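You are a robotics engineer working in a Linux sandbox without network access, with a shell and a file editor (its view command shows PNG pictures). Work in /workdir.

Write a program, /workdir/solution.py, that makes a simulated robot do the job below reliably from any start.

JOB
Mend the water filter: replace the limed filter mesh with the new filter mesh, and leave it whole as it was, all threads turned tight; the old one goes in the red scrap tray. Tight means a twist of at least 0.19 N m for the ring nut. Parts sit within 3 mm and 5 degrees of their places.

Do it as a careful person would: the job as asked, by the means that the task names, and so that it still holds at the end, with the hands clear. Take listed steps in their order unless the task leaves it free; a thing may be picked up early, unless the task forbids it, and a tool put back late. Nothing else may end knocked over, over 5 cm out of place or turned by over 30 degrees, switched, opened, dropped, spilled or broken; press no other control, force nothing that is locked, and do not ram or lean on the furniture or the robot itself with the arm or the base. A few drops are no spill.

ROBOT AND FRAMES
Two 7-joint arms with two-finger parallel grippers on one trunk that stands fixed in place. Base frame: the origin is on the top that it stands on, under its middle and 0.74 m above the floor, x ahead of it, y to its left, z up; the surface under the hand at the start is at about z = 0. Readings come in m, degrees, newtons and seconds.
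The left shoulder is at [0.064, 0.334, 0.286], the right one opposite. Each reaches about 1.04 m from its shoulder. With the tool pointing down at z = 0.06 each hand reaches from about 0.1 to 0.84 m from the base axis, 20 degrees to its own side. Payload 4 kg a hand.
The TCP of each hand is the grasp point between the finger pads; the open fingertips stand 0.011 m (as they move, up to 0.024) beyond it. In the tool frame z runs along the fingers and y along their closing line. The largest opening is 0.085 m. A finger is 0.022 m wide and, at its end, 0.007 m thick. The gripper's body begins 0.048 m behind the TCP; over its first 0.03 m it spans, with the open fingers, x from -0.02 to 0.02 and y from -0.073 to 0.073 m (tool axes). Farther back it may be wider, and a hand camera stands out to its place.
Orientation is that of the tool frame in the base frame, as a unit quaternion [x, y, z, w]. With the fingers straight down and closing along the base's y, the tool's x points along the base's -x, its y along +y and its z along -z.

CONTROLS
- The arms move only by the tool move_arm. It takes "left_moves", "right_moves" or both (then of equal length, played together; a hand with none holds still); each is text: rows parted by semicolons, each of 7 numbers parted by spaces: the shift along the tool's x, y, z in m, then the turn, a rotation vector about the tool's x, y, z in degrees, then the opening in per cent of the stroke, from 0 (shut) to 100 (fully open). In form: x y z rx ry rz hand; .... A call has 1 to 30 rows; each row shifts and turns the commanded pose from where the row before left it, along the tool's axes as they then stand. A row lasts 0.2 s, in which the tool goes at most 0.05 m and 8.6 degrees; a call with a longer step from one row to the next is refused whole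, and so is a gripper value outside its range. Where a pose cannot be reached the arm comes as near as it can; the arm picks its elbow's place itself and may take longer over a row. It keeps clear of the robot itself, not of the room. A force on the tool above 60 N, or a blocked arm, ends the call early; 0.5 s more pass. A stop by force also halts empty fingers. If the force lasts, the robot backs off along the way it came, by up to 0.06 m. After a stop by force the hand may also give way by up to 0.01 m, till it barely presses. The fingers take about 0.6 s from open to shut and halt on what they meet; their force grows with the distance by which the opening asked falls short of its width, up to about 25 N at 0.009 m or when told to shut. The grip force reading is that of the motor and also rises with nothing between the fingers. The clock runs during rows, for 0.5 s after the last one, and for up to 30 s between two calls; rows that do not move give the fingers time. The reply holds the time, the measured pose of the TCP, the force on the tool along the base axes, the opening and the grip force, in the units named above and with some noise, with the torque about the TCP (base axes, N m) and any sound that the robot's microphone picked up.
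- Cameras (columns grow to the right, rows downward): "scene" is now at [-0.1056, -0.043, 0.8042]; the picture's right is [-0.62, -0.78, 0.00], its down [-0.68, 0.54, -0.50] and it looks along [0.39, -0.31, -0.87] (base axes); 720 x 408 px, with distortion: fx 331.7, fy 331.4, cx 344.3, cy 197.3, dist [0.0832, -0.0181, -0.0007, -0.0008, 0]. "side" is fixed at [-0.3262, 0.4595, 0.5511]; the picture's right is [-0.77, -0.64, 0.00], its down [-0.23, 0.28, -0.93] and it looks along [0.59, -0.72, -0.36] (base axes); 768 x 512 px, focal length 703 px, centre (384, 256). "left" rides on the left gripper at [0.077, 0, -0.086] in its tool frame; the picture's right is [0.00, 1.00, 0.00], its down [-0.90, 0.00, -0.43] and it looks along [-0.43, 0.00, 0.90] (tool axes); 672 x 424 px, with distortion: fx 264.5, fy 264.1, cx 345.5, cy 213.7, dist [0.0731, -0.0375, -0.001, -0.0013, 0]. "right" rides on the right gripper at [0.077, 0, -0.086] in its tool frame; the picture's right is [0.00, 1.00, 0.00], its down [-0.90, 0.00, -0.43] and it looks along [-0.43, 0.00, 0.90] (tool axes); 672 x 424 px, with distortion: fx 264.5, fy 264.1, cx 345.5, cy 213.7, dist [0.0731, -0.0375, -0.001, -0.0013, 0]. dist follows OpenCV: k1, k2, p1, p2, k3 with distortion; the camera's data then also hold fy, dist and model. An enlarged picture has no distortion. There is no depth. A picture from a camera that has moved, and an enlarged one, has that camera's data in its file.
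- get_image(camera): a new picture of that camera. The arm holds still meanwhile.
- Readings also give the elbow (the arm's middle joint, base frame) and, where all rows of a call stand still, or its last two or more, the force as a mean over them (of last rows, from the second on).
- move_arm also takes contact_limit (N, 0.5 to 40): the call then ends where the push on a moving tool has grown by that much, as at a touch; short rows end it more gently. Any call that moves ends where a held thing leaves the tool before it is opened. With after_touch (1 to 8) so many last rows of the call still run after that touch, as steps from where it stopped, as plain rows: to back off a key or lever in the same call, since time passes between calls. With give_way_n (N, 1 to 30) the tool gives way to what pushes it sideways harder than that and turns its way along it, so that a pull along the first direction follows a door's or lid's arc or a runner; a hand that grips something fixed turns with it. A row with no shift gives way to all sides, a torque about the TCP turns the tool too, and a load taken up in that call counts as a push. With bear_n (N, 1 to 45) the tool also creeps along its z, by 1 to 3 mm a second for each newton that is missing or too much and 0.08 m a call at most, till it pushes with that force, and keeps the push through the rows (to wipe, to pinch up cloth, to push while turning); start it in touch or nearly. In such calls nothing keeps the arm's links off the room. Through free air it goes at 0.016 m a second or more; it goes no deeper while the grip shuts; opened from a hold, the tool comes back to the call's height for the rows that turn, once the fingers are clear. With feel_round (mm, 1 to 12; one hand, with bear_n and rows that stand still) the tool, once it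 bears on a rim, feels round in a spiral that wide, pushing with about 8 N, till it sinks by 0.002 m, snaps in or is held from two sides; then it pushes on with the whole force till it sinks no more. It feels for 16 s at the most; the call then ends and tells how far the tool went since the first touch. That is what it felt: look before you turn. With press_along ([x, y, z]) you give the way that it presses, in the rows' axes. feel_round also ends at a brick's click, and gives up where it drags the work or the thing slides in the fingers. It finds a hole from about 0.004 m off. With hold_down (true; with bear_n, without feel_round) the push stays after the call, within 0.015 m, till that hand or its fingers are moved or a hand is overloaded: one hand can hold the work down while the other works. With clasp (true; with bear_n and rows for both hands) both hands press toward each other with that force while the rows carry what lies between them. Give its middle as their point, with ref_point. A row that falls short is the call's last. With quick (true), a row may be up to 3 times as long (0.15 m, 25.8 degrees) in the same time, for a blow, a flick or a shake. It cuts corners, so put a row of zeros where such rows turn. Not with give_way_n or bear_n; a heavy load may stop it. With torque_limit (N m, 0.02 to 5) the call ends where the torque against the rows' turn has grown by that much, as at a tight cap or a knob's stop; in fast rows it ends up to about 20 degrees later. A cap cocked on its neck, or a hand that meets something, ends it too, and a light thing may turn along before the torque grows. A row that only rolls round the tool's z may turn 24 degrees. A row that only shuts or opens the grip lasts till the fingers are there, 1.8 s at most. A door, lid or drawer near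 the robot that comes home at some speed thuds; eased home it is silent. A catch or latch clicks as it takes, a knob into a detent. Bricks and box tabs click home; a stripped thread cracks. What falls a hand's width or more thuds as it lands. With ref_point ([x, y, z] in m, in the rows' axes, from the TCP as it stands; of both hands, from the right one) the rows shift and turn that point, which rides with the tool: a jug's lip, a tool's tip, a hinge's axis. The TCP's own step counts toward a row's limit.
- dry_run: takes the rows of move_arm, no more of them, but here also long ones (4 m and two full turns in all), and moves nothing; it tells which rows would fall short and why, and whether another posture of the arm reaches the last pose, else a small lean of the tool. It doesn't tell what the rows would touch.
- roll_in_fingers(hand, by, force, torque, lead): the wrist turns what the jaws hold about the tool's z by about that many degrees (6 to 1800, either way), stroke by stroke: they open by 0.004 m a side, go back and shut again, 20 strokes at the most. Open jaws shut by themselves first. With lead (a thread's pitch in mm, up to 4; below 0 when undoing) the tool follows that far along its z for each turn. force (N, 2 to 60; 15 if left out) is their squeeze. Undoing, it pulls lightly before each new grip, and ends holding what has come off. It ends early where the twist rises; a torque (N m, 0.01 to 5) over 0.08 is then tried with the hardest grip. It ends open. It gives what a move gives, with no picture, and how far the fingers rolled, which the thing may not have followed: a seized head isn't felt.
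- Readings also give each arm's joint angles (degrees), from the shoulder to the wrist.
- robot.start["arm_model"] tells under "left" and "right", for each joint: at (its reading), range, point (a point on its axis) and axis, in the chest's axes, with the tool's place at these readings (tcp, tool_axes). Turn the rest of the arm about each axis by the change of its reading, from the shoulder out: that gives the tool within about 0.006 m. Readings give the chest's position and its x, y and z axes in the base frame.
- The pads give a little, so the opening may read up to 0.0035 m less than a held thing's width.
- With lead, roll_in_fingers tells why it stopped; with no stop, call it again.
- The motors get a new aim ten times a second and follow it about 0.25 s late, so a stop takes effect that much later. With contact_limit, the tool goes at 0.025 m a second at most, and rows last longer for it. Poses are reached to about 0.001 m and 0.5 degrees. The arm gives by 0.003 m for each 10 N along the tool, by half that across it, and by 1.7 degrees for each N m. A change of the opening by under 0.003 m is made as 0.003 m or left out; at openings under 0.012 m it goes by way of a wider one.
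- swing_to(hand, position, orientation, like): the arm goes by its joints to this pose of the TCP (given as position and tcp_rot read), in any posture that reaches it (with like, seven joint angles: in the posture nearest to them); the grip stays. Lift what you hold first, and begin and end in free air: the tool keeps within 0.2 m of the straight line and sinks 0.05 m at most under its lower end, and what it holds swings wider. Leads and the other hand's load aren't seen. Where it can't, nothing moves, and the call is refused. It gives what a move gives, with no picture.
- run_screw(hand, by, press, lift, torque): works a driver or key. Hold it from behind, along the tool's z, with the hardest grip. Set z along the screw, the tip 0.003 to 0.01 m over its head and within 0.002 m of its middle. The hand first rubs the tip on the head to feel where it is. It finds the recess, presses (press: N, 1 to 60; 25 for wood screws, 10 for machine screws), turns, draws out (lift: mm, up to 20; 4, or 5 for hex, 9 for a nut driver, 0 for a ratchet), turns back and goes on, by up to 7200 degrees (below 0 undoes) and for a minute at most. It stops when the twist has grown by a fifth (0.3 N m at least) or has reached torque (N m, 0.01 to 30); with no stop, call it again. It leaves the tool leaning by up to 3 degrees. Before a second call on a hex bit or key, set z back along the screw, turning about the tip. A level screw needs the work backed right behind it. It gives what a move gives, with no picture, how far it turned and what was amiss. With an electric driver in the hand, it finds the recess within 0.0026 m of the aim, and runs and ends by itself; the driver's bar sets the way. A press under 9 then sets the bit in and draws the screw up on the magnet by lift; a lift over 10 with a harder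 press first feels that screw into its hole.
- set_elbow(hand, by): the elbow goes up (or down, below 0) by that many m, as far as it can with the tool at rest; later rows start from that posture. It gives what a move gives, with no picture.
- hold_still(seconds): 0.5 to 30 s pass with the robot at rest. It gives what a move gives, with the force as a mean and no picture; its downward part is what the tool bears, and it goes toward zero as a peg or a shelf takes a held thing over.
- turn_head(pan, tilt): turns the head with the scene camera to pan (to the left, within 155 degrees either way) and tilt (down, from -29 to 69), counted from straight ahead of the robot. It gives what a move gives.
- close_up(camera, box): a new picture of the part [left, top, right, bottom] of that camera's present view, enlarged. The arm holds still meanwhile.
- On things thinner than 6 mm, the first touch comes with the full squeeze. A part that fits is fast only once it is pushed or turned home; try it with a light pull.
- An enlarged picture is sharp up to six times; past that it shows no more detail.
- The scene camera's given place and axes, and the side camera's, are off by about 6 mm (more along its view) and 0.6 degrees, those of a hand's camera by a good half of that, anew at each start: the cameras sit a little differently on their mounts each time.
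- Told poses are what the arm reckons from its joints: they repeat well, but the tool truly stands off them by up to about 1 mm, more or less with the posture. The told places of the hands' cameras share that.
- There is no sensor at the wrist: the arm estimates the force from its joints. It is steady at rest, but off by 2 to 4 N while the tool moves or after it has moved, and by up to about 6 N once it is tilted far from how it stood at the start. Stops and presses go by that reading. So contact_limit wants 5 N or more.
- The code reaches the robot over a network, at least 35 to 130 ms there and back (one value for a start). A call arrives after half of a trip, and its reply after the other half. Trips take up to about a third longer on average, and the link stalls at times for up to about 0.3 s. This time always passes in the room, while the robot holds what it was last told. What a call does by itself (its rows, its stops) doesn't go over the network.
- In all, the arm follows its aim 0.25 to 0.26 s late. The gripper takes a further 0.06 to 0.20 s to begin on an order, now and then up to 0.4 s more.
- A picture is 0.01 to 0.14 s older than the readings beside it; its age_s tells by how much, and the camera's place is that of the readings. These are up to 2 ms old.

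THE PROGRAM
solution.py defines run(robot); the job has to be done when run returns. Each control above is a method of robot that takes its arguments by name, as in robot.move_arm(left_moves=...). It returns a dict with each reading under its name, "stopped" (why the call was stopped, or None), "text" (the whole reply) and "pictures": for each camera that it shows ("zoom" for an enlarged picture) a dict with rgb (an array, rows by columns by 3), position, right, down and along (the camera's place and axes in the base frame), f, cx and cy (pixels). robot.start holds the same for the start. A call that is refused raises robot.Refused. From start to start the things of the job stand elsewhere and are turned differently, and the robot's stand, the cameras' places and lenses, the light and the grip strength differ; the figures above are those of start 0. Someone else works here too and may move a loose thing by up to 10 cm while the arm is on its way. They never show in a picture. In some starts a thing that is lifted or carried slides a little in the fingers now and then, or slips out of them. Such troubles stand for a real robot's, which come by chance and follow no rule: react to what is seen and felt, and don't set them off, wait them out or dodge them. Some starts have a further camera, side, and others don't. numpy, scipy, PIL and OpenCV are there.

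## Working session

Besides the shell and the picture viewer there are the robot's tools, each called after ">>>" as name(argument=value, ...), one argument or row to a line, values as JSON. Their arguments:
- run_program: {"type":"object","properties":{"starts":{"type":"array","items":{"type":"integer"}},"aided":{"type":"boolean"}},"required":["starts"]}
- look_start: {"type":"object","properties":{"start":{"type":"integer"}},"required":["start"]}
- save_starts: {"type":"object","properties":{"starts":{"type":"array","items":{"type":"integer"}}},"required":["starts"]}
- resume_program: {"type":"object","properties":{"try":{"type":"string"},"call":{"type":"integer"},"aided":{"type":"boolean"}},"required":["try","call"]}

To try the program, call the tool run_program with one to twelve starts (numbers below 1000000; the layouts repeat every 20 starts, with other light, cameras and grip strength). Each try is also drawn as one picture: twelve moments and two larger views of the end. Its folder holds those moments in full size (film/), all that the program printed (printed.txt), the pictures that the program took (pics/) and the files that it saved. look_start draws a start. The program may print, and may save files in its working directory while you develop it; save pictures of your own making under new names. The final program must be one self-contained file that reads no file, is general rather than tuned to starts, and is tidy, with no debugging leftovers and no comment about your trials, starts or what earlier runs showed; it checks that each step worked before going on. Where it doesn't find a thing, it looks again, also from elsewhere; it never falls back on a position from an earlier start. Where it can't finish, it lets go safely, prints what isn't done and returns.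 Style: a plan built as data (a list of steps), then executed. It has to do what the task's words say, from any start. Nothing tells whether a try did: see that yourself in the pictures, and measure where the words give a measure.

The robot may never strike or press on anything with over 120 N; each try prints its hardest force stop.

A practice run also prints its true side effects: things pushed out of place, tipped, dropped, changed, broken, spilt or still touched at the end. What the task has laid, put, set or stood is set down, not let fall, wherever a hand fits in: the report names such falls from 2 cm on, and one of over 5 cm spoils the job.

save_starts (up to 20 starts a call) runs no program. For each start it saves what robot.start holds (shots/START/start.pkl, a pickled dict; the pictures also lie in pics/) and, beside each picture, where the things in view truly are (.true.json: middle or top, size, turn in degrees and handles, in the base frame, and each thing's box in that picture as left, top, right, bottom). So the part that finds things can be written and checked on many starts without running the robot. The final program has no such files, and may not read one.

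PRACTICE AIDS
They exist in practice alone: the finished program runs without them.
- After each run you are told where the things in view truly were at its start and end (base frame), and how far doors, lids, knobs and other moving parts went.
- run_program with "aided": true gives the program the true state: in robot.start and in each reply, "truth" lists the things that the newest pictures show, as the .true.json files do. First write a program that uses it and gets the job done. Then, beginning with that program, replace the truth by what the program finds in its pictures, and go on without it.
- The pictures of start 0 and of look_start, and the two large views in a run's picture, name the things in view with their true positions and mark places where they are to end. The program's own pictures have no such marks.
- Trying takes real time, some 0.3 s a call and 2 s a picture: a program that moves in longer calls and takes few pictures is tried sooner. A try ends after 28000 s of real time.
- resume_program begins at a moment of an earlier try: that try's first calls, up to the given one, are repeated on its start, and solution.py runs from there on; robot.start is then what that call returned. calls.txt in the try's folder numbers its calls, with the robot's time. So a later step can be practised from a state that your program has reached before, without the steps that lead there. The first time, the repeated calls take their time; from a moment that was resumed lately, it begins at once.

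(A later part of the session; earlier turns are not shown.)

```bash
cd /workdir; python3 -c "
import pickle,json,glob
for s in range(20):
    d=pickle.load(open(f'shots/{s}/start.pkl','rb'))
    T={}
    for f in sorted(glob.glob(f'shots/{s}/pics/*.true.json')):
        j=json.load(open(f))
        L=j if isinstance(j,list) else j.get('things',j)
        for t in L: T[t['name']]=t
    print(s,list(d['pictures']),d['left_position'],d['right_position'],d['head pan, tilt'],d['chest position'],d['pictures']['scene']['position'])
    for n,t in T.items(): print('    ',n,{k:v for k,v in t.items() if k not in('name','box')})
"
```

```text
0 ['scene', 'right', 'left', 'side'] [0.4581, -0.0354, 0.3652] [0.4634, -0.5929, 0.2888] [-38.3, 60.1] [0.0001, -0.0, 0.2858] [-0.1056 -0.043   0.8042]
     new filter mesh {'centre': [0.35, -0.174, 0.027], 'size': [0.025, 0.025, 0.054], 'yaw': -91.0, 'tilt': 0, 'foot_top_z': [0.0, 0.054]}
     filter bowl {'centre': [0.215, -0.2, 0.079], 'size': [0.045, 0.045, 0.066], 'yaw': -90.0, 'tilt': 0, 'foot_top_z': [0.046, 0.112]}
     ring nut {'centre': [0.215, -0.2, 0.052], 'size': [0.058, 0.058, 0.017], 'yaw': -90.0, 'tilt': 0, 'foot_top_z': [0.043, 0.06]}
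     limed filter mesh {'centre': [0.215, -0.2, 0.07], 'size': [0.025, 0.025, 0.054], 'yaw': -90.0, 'tilt': 0, 'foot_top_z': [0.043, 0.097]}
     red scrap tray {'top': [0.23, -0.39, 0.004], 'size': [0.14, 0.11], 'yaw': -90.0}
     leaflet {'centre': [0.501, 0.066, 0.133], 'size': [0.42, 0.193, 0.265], 'yaw': -84.0, 'tilt': 0, 'foot_top_z': [0.0, 0.265]}
     scrap tray {'centre': [0.23, -0.39, 0.018], 'size': [0.15, 0.12, 0.035], 'yaw': -90.0, 'tilt': 0, 'foot_top_z': [0.0, 0.035]}
     filter head {'centre': [0.215, -0.2, 0.032], 'size': [0.16, 0.056, 0.047], 'yaw': -90.0, 'tilt': 0, 'foot_top_z': [0.008, 0.055]}
1 ['scene', 'right', 'left', 'side'] [0.5428, -0.0231, 0.2894] [0.5154, -0.4216, 0.3114] [1.1, 68.8] [0.0, 0.0001, 0.2859] [-0.1015  0.0012  0.7933]
     new filter mesh {'centre': [0.243, 0.177, 0.027], 'size': [0.025, 0.025, 0.054], 'yaw': -146.0, 'tilt': 0, 'foot_top_z': [0.0, 0.054]}
     filter bowl {'centre': [0.215, -0.1, 0.079], 'size': [0.045, 0.045, 0.066], 'yaw': -90.0, 'tilt': 0, 'foot_top_z': [0.046, 0.112]}
     ring nut {'centre': [0.215, -0.1, 0.052], 'size': [0.058, 0.058, 0.017], 'yaw': -90.0, 'tilt': 0, 'foot_top_z': [0.043, 0.06]}
     limed filter mesh {'centre': [0.215, -0.1, 0.07], 'size': [0.025, 0.025, 0.054], 'yaw': -90.0, 'tilt': 0, 'foot_top_z': [0.043, 0.097]}
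     red scrap tray {'top': [0.23, -0.29, 0.004], 'size': [0.14, 0.11], 'yaw': -90.0}
     leaflet {'centre': [0.576, 0.14, 0.133], 'size': [0.42, 0.193, 0.265], 'yaw': -108.0, 'tilt': 0, 'foot_top_z': [0.0, 0.265]}
     filter head {'centre': [0.215, -0.1, 0.032], 'size': [0.16, 0.056, 0.047], 'yaw': -90.0, 'tilt': 0, 'foot_top_z': [0.008, 0.055]}
     scrap tray {'centre': [0.23, -0.29, 0.018], 'size': [0.15, 0.12, 0.035], 'yaw': -90.0, 'tilt': 0, 'foot_top_z': [0.0, 0.035]}
2 ['scene', 'right', 'left', 'side'] [0.4592, -0.0248, 0.3641] [0.4103, -0.4495, 0.2766] [-45.4, 56.7] [0.0001, 0.0, 0.2859] [-0.1084 -0.0523  0.8084]
     new filter mesh {'centre': [0.292, 0.05, 0.027], 'size': [0.025, 0.025, 0.054], 'yaw': -5.0, 'tilt': 0, 'foot_top_z': [0.0, 0.054]}
     filter bowl {'centre': [0.215, -0.2, 0.079], 'size': [0.045, 0.045, 0.066], 'yaw': -90.0, 'tilt': 0, 'foot_top_z': [0.046, 0.112]}
     ring nut {'centre': [0.215, -0.2, 0.052], 'size': [0.058, 0.058, 0.017], 'yaw': -90.0, 'tilt': 0, 'foot_top_z': [0.043, 0.06]}
     limed filter mesh {'centre': [0.215, -0.2, 0.07], 'size': [0.025, 0.025, 0.054], 'yaw': -90.0, 'tilt': 0, 'foot_top_z': [0.043, 0.097]}
     red scrap tray {'top': [0.23, -0.39, 0.004], 'size': [0.14, 0.11], 'yaw': -90.0}
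     leaflet {'centre': [0.598, 0.04, 0.133], 'size': [0.42, 0.193, 0.265], 'yaw': -95.0, 'tilt': 0, 'foot_top_z': [0.0, 0.265]}
     scrap tray {'centre': [0.23, -0.39, 0.018], 'size': [0.15, 0.12, 0.035], 'yaw': -90.0, 'tilt': 0, 'foot_top_z': [0.0, 0.035]}
     filter head {'centre': [0.215, -0.2, 0.032], 'size': [0.16, 0.056, 0.047], 'yaw': -90.0, 'tilt': 0, 'foot_top_z': [0.008, 0.055]}
3 ['scene', 'right', 'left', 'side'] [0.4584, -0.0308, 0.3644] [0.3968, -0.4509, 0.313] [6.2, 63.7] [-0.0001, -0.0, 0.286] [-0.0954  0.0071  0.7999]
     new filter mesh {'centre': [0.304, 0.323, 0.027], 'size': [0.025, 0.025, 0.054], 'yaw': -108.0, 'tilt': 0, 'foot_top_z': [0.0, 0.054]}
     filter bowl {'centre': [0.215, -0.15, 0.079], 'size': [0.045, 0.045, 0.066], 'yaw': -90.0, 'tilt': 0, 'foot_top_z': [0.046, 0.112]}
     ring nut {'centre': [0.215, -0.15, 0.052], 'size': [0.058, 0.058, 0.017], 'yaw': -90.0, 'tilt': 0, 'foot_top_z': [0.043, 0.06]}
     limed filter mesh {'centre': [0.215, -0.15, 0.07], 'size': [0.025, 0.025, 0.054], 'yaw': -90.0, 'tilt': 0, 'foot_top_z': [0.043, 0.097]}
     red scrap tray {'top': [0.23, -0.34, 0.004], 'size': [0.14, 0.11], 'yaw': -90.0}
     scrap tray {'centre': [0.23, -0.34, 0.018], 'size': [0.15, 0.12, 0.035], 'yaw': -90.0, 'tilt': 0, 'foot_top_z': [0.0, 0.035]}
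     leaflet {'centre': [0.626, 0.132, 0.133], 'size': [0.42, 0.193, 0.265], 'yaw': -94.0, 'tilt': 0, 'foot_top_z': [0.0, 0.265]}
     filter head {'centre': [0.215, -0.15, 0.032], 'size': [0.16, 0.056, 0.047], 'yaw': -90.0, 'tilt': 0, 'foot_top_z': [0.008, 0.055]}
4 ['scene', 'right', 'left', 'side'] [0.4592, -0.0239, 0.3646] [0.4993, -0.3354, 0.2447] [-46.0, 66.8] [0.0001, 0.0001, 0.2858] [-0.1178 -0.0438  0.7966]
     new filter mesh {'centre': [0.095, -0.095, 0.027], 'size': [0.025, 0.025, 0.054], 'yaw': -156.0, 'tilt': 0, 'foot_top_z': [0.0, 0.054]}
     filter bowl {'centre': [0.165, -0.2, 0.079], 'size': [0.045, 0.045, 0.066], 'yaw': -90.0, 'tilt': 0, 'foot_top_z': [0.046, 0.112]}
     ring nut {'centre': [0.165, -0.2, 0.052], 'size': [0.058, 0.058, 0.017], 'yaw': -90.0, 'tilt': 0, 'foot_top_z': [0.043, 0.06]}
     limed filter mesh {'centre': [0.165, -0.2, 0.07], 'size': [0.025, 0.025, 0.054], 'yaw': -90.0, 'tilt': 0, 'foot_top_z': [0.043, 0.097]}
     red scrap tray {'top': [0.18, -0.39, 0.004], 'size': [0.14, 0.11], 'yaw': -90.0}
     leaflet {'centre': [0.51, 0.026, 0.133], 'size': [0.42, 0.193, 0.265], 'yaw': -101.0, 'tilt': 0, 'foot_top_z': [0.0, 0.265]}
     scrap tray {'centre': [0.18, -0.39, 0.018], 'size': [0.15, 0.12, 0.035], 'yaw': -90.0, 'tilt': 0, 'foot_top_z': [0.0, 0.035]}
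     filter head {'centre': [0.165, -0.2, 0.032], 'size': [0.16, 0.056, 0.047], 'yaw': -90.0, 'tilt': 0, 'foot_top_z': [0.008, 0.055]}
5 ['scene', 'right', 'left', 'side'] [0.4596, -0.0209, 0.3637] [0.4165, -0.4035, 0.3006] [-14.5, 60.4] [0.0001, -0.0001, 0.2861] [-0.0931 -0.0172  0.8037]
     new filter mesh {'centre': [0.195, 0.149, 0.027], 'size': [0.025, 0.025, 0.054], 'yaw': 26.0, 'tilt': 0, 'foot_top_z': [0.0, 0.054]}
     filter bowl {'centre': [0.215, -0.1, 0.079], 'size': [0.045, 0.045, 0.066], 'yaw': -90.0, 'tilt': 0, 'foot_top_z': [0.046, 0.112]}
     ring nut {'centre': [0.215, -0.1, 0.052], 'size': [0.058, 0.058, 0.017], 'yaw': -90.0, 'tilt': 0, 'foot_top_z': [0.043, 0.06]}
     limed filter mesh {'centre': [0.215, -0.1, 0.07], 'size': [0.025, 0.025, 0.054], 'yaw': -90.0, 'tilt': 0, 'foot_top_z': [0.043, 0.097]}
     red scrap tray {'top': [0.23, -0.29, 0.004], 'size': [0.14, 0.11], 'yaw': -90.0}
     leaflet {'centre': [0.47, 0.112, 0.133], 'size': [0.42, 0.193, 0.265], 'yaw': -86.0, 'tilt': 0, 'foot_top_z': [0.0, 0.265]}
     scrap tray {'centre': [0.23, -0.29, 0.018], 'size': [0.15, 0.12, 0.035], 'yaw': -90.0, 'tilt': 0, 'foot_top_z': [0.0, 0.035]}
     filter head {'centre': [0.215, -0.1, 0.032], 'size': [0.16, 0.056, 0.047], 'yaw': -90.0, 'tilt': 0, 'foot_top_z': [0.008, 0.055]}
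6 ['scene', 'right', 'left', 'side'] [0.4572, -0.0479, 0.3645] [0.4513, -0.4906, 0.2964] [-13.0, 63.6] [-0.0, 0.0001, 0.2857] [-0.0967 -0.0146  0.8001]
     new filter mesh {'centre': [0.272, 0.135, 0.027], 'size': [0.025, 0.025, 0.054], 'yaw': -127.0, 'tilt': 0, 'foot_top_z': [0.0, 0.054]}
     filter bowl {'centre': [0.215, -0.25, 0.079], 'size': [0.045, 0.045, 0.066], 'yaw': -90.0, 'tilt': 0, 'foot_top_z': [0.046, 0.112]}
     ring nut {'centre': [0.215, -0.25, 0.052], 'size': [0.058, 0.058, 0.017], 'yaw': -90.0, 'tilt': 0, 'foot_top_z': [0.043, 0.06]}
     limed filter mesh {'centre': [0.215, -0.25, 0.07], 'size': [0.025, 0.025, 0.054], 'yaw': -90.0, 'tilt': 0, 'foot_top_z': [0.043, 0.097]}
     red scrap tray {'top': [0.23, -0.44, 0.004], 'size': [0.14, 0.11], 'yaw': -90.0}
     leaflet {'centre': [0.559, 0.091, 0.133], 'size': [0.42, 0.193, 0.265], 'yaw': -102.0, 'tilt': 0, 'foot_top_z': [0.0, 0.265]}
     scrap tray {'centre': [0.23, -0.44, 0.018], 'size': [0.15, 0.12, 0.035], 'yaw': -90.0, 'tilt': 0, 'foot_top_z': [0.0, 0.035]}
     filter head {'centre': [0.215, -0.25, 0.032], 'size': [0.16, 0.056, 0.047], 'yaw': -90.0, 'tilt': 0, 'foot_top_z': [0.008, 0.055]}
7 ['scene', 'right', 'left', 'side'] [0.4517, -0.0852, 0.3125] [0.4084, -0.5764, 0.3307] [-31.0, 64.0] [0.0, 0.0, 0.2856] [-0.1047 -0.0333  0.7996]
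     new filter mesh {'centre': [0.111, -0.073, 0.027], 'size': [0.025, 0.025, 0.054], 'yaw': -113.0, 'tilt': 0, 'foot_top_z': [0.0, 0.054]}
     filter bowl {'centre': [0.215, -0.15, 0.079], 'size': [0.045, 0.045, 0.066], 'yaw': -90.0, 'tilt': 0, 'foot_top_z': [0.046, 0.112]}
     ring nut {'centre': [0.215, -0.15, 0.052], 'size': [0.058, 0.058, 0.017], 'yaw': -90.0, 'tilt': 0, 'foot_top_z': [0.043, 0.06]}
     limed filter mesh {'centre': [0.215, -0.15, 0.07], 'size': [0.025, 0.025, 0.054], 'yaw': -90.0, 'tilt': 0, 'foot_top_z': [0.043, 0.097]}
     red scrap tray {'top': [0.23, -0.34, 0.004], 'size': [0.14, 0.11], 'yaw': -90.0}
     leaflet {'centre': [0.647, 0.124, 0.133], 'size': [0.42, 0.193, 0.265], 'yaw': -81.0, 'tilt': 0, 'foot_top_z': [0.0, 0.265]}
     filter head {'centre': [0.215, -0.15, 0.032], 'size': [0.16, 0.056, 0.047], 'yaw': -90.0, 'tilt': 0, 'foot_top_z': [0.008, 0.055]}
     scrap tray {'centre': [0.23, -0.34, 0.018], 'size': [0.15, 0.12, 0.035], 'yaw': -90.0, 'tilt': 0, 'foot_top_z': [0.0, 0.035]}
8 ['scene', 'right', 'left', 'side'] [0.5414, -0.0501, 0.282] [0.4988, -0.3356, 0.2442] [4.5, 68.8] [-0.0, -0.0002, 0.2856] [-0.1021  0.0045  0.7945]
     new filter mesh {'centre': [0.056, 0.108, 0.027], 'size': [0.025, 0.025, 0.054], 'yaw': 95.0, 'tilt': 0, 'foot_top_z': [0.0, 0.054]}
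     filter bowl {'centre': [0.165, -0.1, 0.079], 'size': [0.045, 0.045, 0.066], 'yaw': -90.0, 'tilt': 0, 'foot_top_z': [0.046, 0.112]}
     ring nut {'centre': [0.165, -0.1, 0.052], 'size': [0.058, 0.058, 0.017], 'yaw': -90.0, 'tilt': 0, 'foot_top_z': [0.043, 0.06]}
     limed filter mesh {'centre': [0.165, -0.1, 0.07], 'size': [0.025, 0.025, 0.054], 'yaw': -90.0, 'tilt': 0, 'foot_top_z': [0.043, 0.097]}
     red scrap tray {'top': [0.18, -0.29, 0.004], 'size': [0.14, 0.11], 'yaw': -90.0}
     leaflet {'centre': [0.477, 0.083, 0.133], 'size': [0.42, 0.193, 0.265], 'yaw': -72.0, 'tilt': 0, 'foot_top_z': [0.0, 0.265]}
     scrap tray {'centre': [0.18, -0.29, 0.018], 'size': [0.15, 0.12, 0.035], 'yaw': -90.0, 'tilt': 0, 'foot_top_z': [0.0, 0.035]}
9 ['scene', 'right', 'left', 'side'] [0.5427, -0.0251, 0.2904] [0.4209, -0.4458, 0.3262] [-20.6, 66.3] [-0.0001, 0.0001, 0.2857] [-0.1024 -0.0215  0.7971]
     new filter mesh {'centre': [0.262, 0.029, 0.027], 'size': [0.025, 0.025, 0.054], 'yaw': 56.0, 'tilt': 0, 'foot_top_z': [0.0, 0.054]}
     filter bowl {'centre': [0.215, -0.2, 0.079], 'size': [0.045, 0.045, 0.066], 'yaw': -90.0, 'tilt': 0, 'foot_top_z': [0.046, 0.112]}
     ring nut {'centre': [0.215, -0.2, 0.052], 'size': [0.058, 0.058, 0.017], 'yaw': -90.0, 'tilt': 0, 'foot_top_z': [0.043, 0.06]}
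     limed filter mesh {'centre': [0.215, -0.2, 0.07], 'size': [0.025, 0.025, 0.054], 'yaw': -90.0, 'tilt': 0, 'foot_top_z': [0.043, 0.097]}
     red scrap tray {'top': [0.23, -0.39, 0.004], 'size': [0.14, 0.11], 'yaw': -90.0}
     leaflet {'centre': [0.637, 0.1, 0.133], 'size': [0.42, 0.193, 0.265], 'yaw': -104.0, 'tilt': 0, 'foot_top_z': [0.0, 0.265]}
     scrap tray {'centre': [0.23, -0.39, 0.018], 'size': [0.15, 0.12, 0.035], 'yaw': -90.0, 'tilt': 0, 'foot_top_z': [0.0, 0.035]}
     filter head {'centre': [0.215, -0.2, 0.032], 'size': [0.16, 0.056, 0.047], 'yaw': -90.0, 'tilt': 0, 'foot_top_z': [0.008, 0.055]}
10 ['scene', 'right', 'left', 'side'] [0.3593, 0.288, 0.358] [0.3653, -0.092, 0.3353] [38.2, 54.8] [0.0, 0.0002, 0.2858] [-0.1005  0.0468  0.8109]
     new filter mesh {'centre': [0.881, 0.177, 0.027], 'size': [0.025, 0.025, 0.054], 'yaw': -64.0, 'tilt': 0, 'foot_top_z': [0.0, 0.054]}
     filter bowl {'centre': [0.35, 0.085, 0.079], 'size': [0.045, 0.045, 0.066], 'yaw': 180.0, 'tilt': 0, 'foot_top_z': [0.046, 0.112]}
     ring nut {'centre': [0.35, 0.085, 0.052], 'size': [0.058, 0.058, 0.017], 'yaw': 180.0, 'tilt': 0, 'foot_top_z': [0.043, 0.06]}
     limed filter mesh {'centre': [0.35, 0.085, 0.07], 'size': [0.025, 0.025, 0.054], 'yaw': 180.0, 'tilt': 0, 'foot_top_z': [0.043, 0.097]}
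     red scrap tray {'top': [0.16, 0.07, 0.004], 'size': [0.14, 0.11], 'yaw': -180.0}
     filter head {'centre': [0.35, 0.085, 0.032], 'size': [0.16, 0.056, 0.047], 'yaw': 180.0, 'tilt': 0, 'foot_top_z': [0.008, 0.055]}
     leaflet {'centre': [0.595, -0.253, 0.133], 'size': [0.42, 0.193, 0.265], 'yaw': -164.0, 'tilt': 0, 'foot_top_z': [0.0, 0.265]}
     scrap tray {'centre': [0.16, 0.07, 0.018], 'size': [0.15, 0.12, 0.035], 'yaw': -180.0, 'tilt': 0, 'foot_top_z': [0.0, 0.035]}
11 ['scene', 'right', 'left', 'side'] [0.4556, -0.0662, 0.3642] [0.4013, -0.5267, 0.3529] [-20.8, 61.5] [0.0, -0.0001, 0.2858] [-0.0967 -0.024   0.8025]
     new filter mesh {'centre': [0.151, 0.099, 0.027], 'size': [0.025, 0.025, 0.054], 'yaw': -46.0, 'tilt': 0, 'foot_top_z': [0.0, 0.054]}
     filter bowl {'centre': [0.215, -0.2, 0.079], 'size': [0.045, 0.045, 0.066], 'yaw': -90.0, 'tilt': 0, 'foot_top_z': [0.046, 0.112]}
     ring nut {'centre': [0.215, -0.2, 0.052], 'size': [0.058, 0.058, 0.017], 'yaw': -90.0, 'tilt': 0, 'foot_top_z': [0.043, 0.06]}
     limed filter mesh {'centre': [0.215, -0.2, 0.07], 'size': [0.025, 0.025, 0.054], 'yaw': -90.0, 'tilt': 0, 'foot_top_z': [0.043, 0.097]}
     red scrap tray {'top': [0.23, -0.39, 0.004], 'size': [0.14, 0.11], 'yaw': -90.0}
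     leaflet {'centre': [0.598, -0.012, 0.133], 'size': [0.42, 0.193, 0.265], 'yaw': -105.0, 'tilt': 0, 'foot_top_z': [0.0, 0.265]}
     scrap tray {'centre': [0.23, -0.39, 0.018], 'size': [0.15, 0.12, 0.035], 'yaw': -90.0, 'tilt': 0, 'foot_top_z': [0.0, 0.035]}
     filter head {'centre': [0.215, -0.2, 0.032], 'size': [0.16, 0.056, 0.047], 'yaw': -90.0, 'tilt': 0, 'foot_top_z': [0.008, 0.055]}
12 ['scene', 'right', 'left', 'side'] [0.5435, 0.0117, 0.2932] [0.499, -0.3352, 0.2441] [-25.6, 68.8] [-0.0002, 0.0001, 0.2858] [-0.1077 -0.0251  0.7946]
     new filter mesh {'centre': [0.166, 0.184, 0.027], 'size': [0.025, 0.025, 0.054], 'yaw': -121.0, 'tilt': 0, 'foot_top_z': [0.0, 0.054]}
     filter bowl {'centre': [0.165, -0.1, 0.079], 'size': [0.045, 0.045, 0.066], 'yaw': -90.0, 'tilt': 0, 'foot_top_z': [0.046, 0.112]}
     ring nut {'centre': [0.165, -0.1, 0.052], 'size': [0.058, 0.058, 0.017], 'yaw': -90.0, 'tilt': 0, 'foot_top_z': [0.043, 0.06]}
     limed filter mesh {'centre': [0.165, -0.1, 0.07], 'size': [0.025, 0.025, 0.054], 'yaw': -90.0, 'tilt': 0, 'foot_top_z': [0.043, 0.097]}
     red scrap tray {'top': [0.18, -0.29, 0.004], 'size': [0.14, 0.11], 'yaw': -90.0}
     leaflet {'centre': [0.429, 0.118, 0.133], 'size': [0.42, 0.193, 0.265], 'yaw': -71.0, 'tilt': 0, 'foot_top_z': [0.0, 0.265]}
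     scrap tray {'centre': [0.18, -0.29, 0.018], 'size': [0.15, 0.12, 0.035], 'yaw': -90.0, 'tilt': 0, 'foot_top_z': [0.0, 0.035]}
13 ['scene', 'right', 'left', 'side'] [0.5434, 0.0112, 0.3035] [0.465, -0.547, 0.2657] [-13.8, 65.4] [-0.0, -0.0002, 0.2858] [-0.0992 -0.0149  0.7981]
     new filter mesh {'centre': [0.086, 0.085, 0.027], 'size': [0.025, 0.025, 0.054], 'yaw': 84.0, 'tilt': 0, 'foot_top_z': [0.0, 0.054]}
     filter bowl {'centre': [0.215, -0.1, 0.079], 'size': [0.045, 0.045, 0.066], 'yaw': -90.0, 'tilt': 0, 'foot_top_z': [0.046, 0.112]}
     ring nut {'centre': [0.215, -0.1, 0.052], 'size': [0.058, 0.058, 0.017], 'yaw': -90.0, 'tilt': 0, 'foot_top_z': [0.043, 0.06]}
     limed filter mesh {'centre': [0.215, -0.1, 0.07], 'size': [0.025, 0.025, 0.054], 'yaw': -90.0, 'tilt': 0, 'foot_top_z': [0.043, 0.097]}
     red scrap tray {'top': [0.23, -0.29, 0.004], 'size': [0.14, 0.11], 'yaw': -90.0}
     leaflet {'centre': [0.614, 0.087, 0.133], 'size': [0.42, 0.193, 0.265], 'yaw': -97.0, 'tilt': 0, 'foot_top_z': [0.0, 0.265]}
     scrap tray {'centre': [0.23, -0.29, 0.018], 'size': [0.15, 0.12, 0.035], 'yaw': -90.0, 'tilt': 0, 'foot_top_z': [0.0, 0.035]}
     filter head {'centre': [0.215, -0.1, 0.032], 'size': [0.16, 0.056, 0.047], 'yaw': -90.0, 'tilt': 0, 'foot_top_z': [0.008, 0.055]}
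14 ['scene', 'right', 'left', 'side'] [0.4599, 0.0175, 0.3647] [0.4634, -0.4225, 0.2729] [-13.5, 68.8] [-0.0, -0.0003, 0.2857] [-0.1036 -0.0135  0.7945]
     new filter mesh {'centre': [0.15, 0.066, 0.027], 'size': [0.025, 0.025, 0.054], 'yaw': -50.0, 'tilt': 0, 'foot_top_z': [0.0, 0.054]}
     filter bowl {'centre': [0.215, -0.05, 0.079], 'size': [0.045, 0.045, 0.066], 'yaw': -90.0, 'tilt': 0, 'foot_top_z': [0.046, 0.112]}
     ring nut {'centre': [0.215, -0.05, 0.052], 'size': [0.058, 0.058, 0.017], 'yaw': -90.0, 'tilt': 0, 'foot_top_z': [0.043, 0.06]}
     limed filter mesh {'centre': [0.215, -0.05, 0.07], 'size': [0.025, 0.025, 0.054], 'yaw': -90.0, 'tilt': 0, 'foot_top_z': [0.043, 0.097]}
     red scrap tray {'top': [0.23, -0.24, 0.004], 'size': [0.14, 0.11], 'yaw': -90.0}
     leaflet {'centre': [0.499, 0.198, 0.133], 'size': [0.42, 0.193, 0.265], 'yaw': -86.0, 'tilt': 0, 'foot_top_z': [0.0, 0.265]}
     scrap tray {'centre': [0.23, -0.24, 0.018], 'size': [0.15, 0.12, 0.035], 'yaw': -90.0, 'tilt': 0, 'foot_top_z': [0.0, 0.035]}
     filter head {'centre': [0.215, -0.05, 0.032], 'size': [0.16, 0.056, 0.047], 'yaw': -90.0, 'tilt': 0, 'foot_top_z': [0.008, 0.055]}
15 ['scene', 'right', 'left', 'side'] [0.4596, -0.0167, 0.3646] [0.4987, -0.3354, 0.2447] [-34.3, 68.8] [0.0001, 0.0001, 0.2858] [-0.1121 -0.0327  0.7945]
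     new filter mesh {'centre': [0.188, 0.024, 0.027], 'size': [0.025, 0.025, 0.054], 'yaw': 109.0, 'tilt': 0, 'foot_top_z': [0.0, 0.054]}
     filter bowl {'centre': [0.165, -0.2, 0.079], 'size': [0.045, 0.045, 0.066], 'yaw': -90.0, 'tilt': 0, 'foot_top_z': [0.046, 0.112]}
     ring nut {'centre': [0.165, -0.2, 0.052], 'size': [0.058, 0.058, 0.017], 'yaw': -90.0, 'tilt': 0, 'foot_top_z': [0.043, 0.06]}
     limed filter mesh {'centre': [0.165, -0.2, 0.07], 'size': [0.025, 0.025, 0.054], 'yaw': -90.0, 'tilt': 0, 'foot_top_z': [0.043, 0.097]}
     red scrap tray {'top': [0.18, -0.39, 0.004], 'size': [0.14, 0.11], 'yaw': -90.0}
     leaflet {'centre': [0.467, 0.115, 0.133], 'size': [0.42, 0.193, 0.265], 'yaw': -74.0, 'tilt': 0, 'foot_top_z': [0.0, 0.265]}
     scrap tray {'centre': [0.18, -0.39, 0.018], 'size': [0.15, 0.12, 0.035], 'yaw': -90.0, 'tilt': 0, 'foot_top_z': [0.0, 0.035]}
     filter head {'centre': [0.165, -0.2, 0.032], 'size': [0.16, 0.056, 0.047], 'yaw': -90.0, 'tilt': 0, 'foot_top_z': [0.008, 0.055]}
16 ['scene', 'right', 'left', 'side'] [0.4561, -0.0561, 0.3644] [0.4989, -0.3354, 0.2444] [-40.8, 55.3] [0.0, -0.0001, 0.2858] [-0.1032 -0.0491  0.8103]
     new filter mesh {'centre': [0.225, 0.023, 0.027], 'size': [0.025, 0.025, 0.054], 'yaw': 154.0, 'tilt': 0, 'foot_top_z': [0.0, 0.054]}
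     filter bowl {'centre': [0.165, -0.1, 0.079], 'size': [0.045, 0.045, 0.066], 'yaw': -90.0, 'tilt': 0, 'foot_top_z': [0.046, 0.112]}
     ring nut {'centre': [0.165, -0.1, 0.052], 'size': [0.058, 0.058, 0.017], 'yaw': -90.0, 'tilt': 0, 'foot_top_z': [0.043, 0.06]}
     limed filter mesh {'centre': [0.165, -0.1, 0.07], 'size': [0.025, 0.025, 0.054], 'yaw': -90.0, 'tilt': 0, 'foot_top_z': [0.043, 0.097]}
     red scrap tray {'top': [0.18, -0.29, 0.004], 'size': [0.14, 0.11], 'yaw': -90.0}
     leaflet {'centre': [0.479, 0.066, 0.133], 'size': [0.42, 0.193, 0.265], 'yaw': -75.0, 'tilt': 0, 'foot_top_z': [0.0, 0.265]}
     scrap tray {'centre': [0.18, -0.29, 0.018], 'size': [0.15, 0.12, 0.035], 'yaw': -90.0, 'tilt': 0, 'foot_top_z': [0.0, 0.035]}
     filter head {'centre': [0.165, -0.1, 0.032], 'size': [0.16, 0.056, 0.047], 'yaw': -90.0, 'tilt': 0, 'foot_top_z': [0.008, 0.055]}
17 ['scene', 'right', 'left', 'side'] [0.4471, 0.1071, 0.3251] [0.4852, -0.2454, 0.3165] [3.3, 68.8] [-0.0001, -0.0002, 0.2858] [-0.1021  0.0034  0.7945]
     new filter mesh {'centre': [0.308, 0.248, 0.027], 'size': [0.025, 0.025, 0.054], 'yaw': -3.0, 'tilt': 0, 'foot_top_z': [0.0, 0.054]}
     filter bowl {'centre': [0.215, -0.05, 0.079], 'size': [0.045, 0.045, 0.066], 'yaw': -90.0, 'tilt': 0, 'foot_top_z': [0.046, 0.112]}
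     ring nut {'centre': [0.215, -0.05, 0.052], 'size': [0.058, 0.058, 0.017], 'yaw': -90.0, 'tilt': 0, 'foot_top_z': [0.043, 0.06]}
     limed filter mesh {'centre': [0.215, -0.05, 0.07], 'size': [0.025, 0.025, 0.054], 'yaw': -90.0, 'tilt': 0, 'foot_top_z': [0.043, 0.097]}
     red scrap tray {'top': [0.23, -0.24, 0.004], 'size': [0.14, 0.11], 'yaw': -90.0}
     leaflet {'centre': [0.658, 0.209, 0.133], 'size': [0.42, 0.193, 0.265], 'yaw': -96.0, 'tilt': 0, 'foot_top_z': [0.0, 0.265]}
     scrap tray {'centre': [0.23, -0.24, 0.018], 'size': [0.15, 0.12, 0.035], 'yaw': -90.0, 'tilt': 0, 'foot_top_z': [0.0, 0.035]}
     filter head {'centre': [0.215, -0.05, 0.032], 'size': [0.16, 0.056, 0.047], 'yaw': -90.0, 'tilt': 0, 'foot_top_z': [0.008, 0.055]}
18 ['scene', 'right', 'left', 'side'] [0.439, 0.135, 0.327] [0.5035, -0.3839, 0.2742] [22.9, 64.3] [0.0001, -0.0, 0.2858] [-0.1009  0.025   0.7993]
     new filter mesh {'centre': [0.061, 0.242, 0.027], 'size': [0.025, 0.025, 0.054], 'yaw': 145.0, 'tilt': 0, 'foot_top_z': [0.0, 0.054]}
     filter bowl {'centre': [0.215, -0.05, 0.079], 'size': [0.045, 0.045, 0.066], 'yaw': -90.0, 'tilt': 0, 'foot_top_z': [0.046, 0.112]}
     ring nut {'centre': [0.215, -0.05, 0.052], 'size': [0.058, 0.058, 0.017], 'yaw': -90.0, 'tilt': 0, 'foot_top_z': [0.043, 0.06]}
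     limed filter mesh {'centre': [0.215, -0.05, 0.07], 'size': [0.025, 0.025, 0.054], 'yaw': -90.0, 'tilt': 0, 'foot_top_z': [0.043, 0.097]}
     red scrap tray {'top': [0.23, -0.24, 0.004], 'size': [0.14, 0.11], 'yaw': -90.0}
     leaflet {'centre': [0.502, 0.194, 0.133], 'size': [0.42, 0.193, 0.265], 'yaw': -98.0, 'tilt': 0, 'foot_top_z': [0.0, 0.265]}
     scrap tray {'centre': [0.23, -0.24, 0.018], 'size': [0.15, 0.12, 0.035], 'yaw': -90.0, 'tilt': 0, 'foot_top_z': [0.0, 0.035]}
     filter head {'centre': [0.215, -0.05, 0.032], 'size': [0.16, 0.056, 0.047], 'yaw': -90.0, 'tilt': 0, 'foot_top_z': [0.008, 0.055]}
19 ['scene', 'right', 'left', 'side'] [0.459, -0.0243, 0.3647] [0.4253, -0.5446, 0.3408] [-8.3, 61.5] [0.0, 0.0001, 0.2859] [-0.093  -0.0098  0.8024]
     new filter mesh {'centre': [0.063, 0.236, 0.027], 'size': [0.025, 0.025, 0.054], 'yaw': -167.0, 'tilt': 0, 'foot_top_z': [0.0, 0.054]}
     filter bowl {'centre': [0.215, -0.15, 0.079], 'size': [0.045, 0.045, 0.066], 'yaw': -90.0, 'tilt': 0, 'foot_top_z': [0.046, 0.112]}
     ring nut {'centre': [0.215, -0.15, 0.052], 'size': [0.058, 0.058, 0.017], 'yaw': -90.0, 'tilt': 0, 'foot_top_z': [0.043, 0.06]}
     limed filter mesh {'centre': [0.215, -0.15, 0.07], 'size': [0.025, 0.025, 0.054], 'yaw': -90.0, 'tilt': 0, 'foot_top_z': [0.043, 0.097]}
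     red scrap tray {'top': [0.23, -0.34, 0.004], 'size': [0.14, 0.11], 'yaw': -90.0}
     leaflet {'centre': [0.534, 0.1, 0.133], 'size': [0.42, 0.193, 0.265], 'yaw': -76.0, 'tilt': 0, 'foot_top_z': [0.0, 0.265]}
     scrap tray {'centre': [0.23, -0.34, 0.018], 'size': [0.15, 0.12, 0.035], 'yaw': -90.0, 'tilt': 0, 'foot_top_z': [0.0, 0.035]}
     filter head {'centre': [0.215, -0.15, 0.032], 'size': [0.16, 0.056, 0.047], 'yaw': -90.0, 'tilt': 0, 'foot_top_z': [0.008, 0.055]}
```

```bash
cd /workdir; mkdir -p dev view; cat > dev/montage.py <<'E'
import sys,cv2,numpy as np
def montage(files,out,cols,w=None,labels=None):
    ims=[cv2.imread(f) if isinstance(f,str) else f for f in files]
    if w: ims=[cv2.resize(i,(w,int(i.shape[0]*w/i.shape[1])),interpolation=cv2.INTER_AREA if w<i.shape[1] else cv2.INTER_CUBIC) for i in ims]
    H=max(i.shape[0] for i in ims);W=max(i.shape[1] for i in ims)
    rows=(len(ims)+cols-1)//cols
    M=np.zeros((rows*H,cols*W,3),np.uint8)
    for k,i in enumerate(ims):
        r,c=divmod(k,cols);M[r*H:r*H+i.shape[0],c*W:c*W+i.shape[1]]=i
        lab=labels[k] if labels else (files[k][-28:] if isinstance(files[k],str) else str(k))
        cv2.putText(M,lab,(c*W+3,r*H+14),0,0.45,(0,255,255),1)
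    cv2.imwrite(out,M)
if __name__=='__main__':
    montage(sys.argv[4:],sys.argv[1],int(sys.argv[2]),int(sys.argv[3]) or None)
E
python3 dev/montage.py view/a.png 3 640 $(for i in 0 1 2 3 4 5 6 7 8 9 10 11; do echo shots/$i/pics/000_scene.png; done)
python3 dev/montage.py view/b.png 3 640 $(for i in 12 13 14 15 16 17 18 19; do echo shots/$i/pics/000_scene.png; done)
python3 dev/montage.py view/c.png 4 480 $(for i in $(seq 0 19); do echo shots/$i/pics/000_side.png; done)
```

```text
(no output)
```

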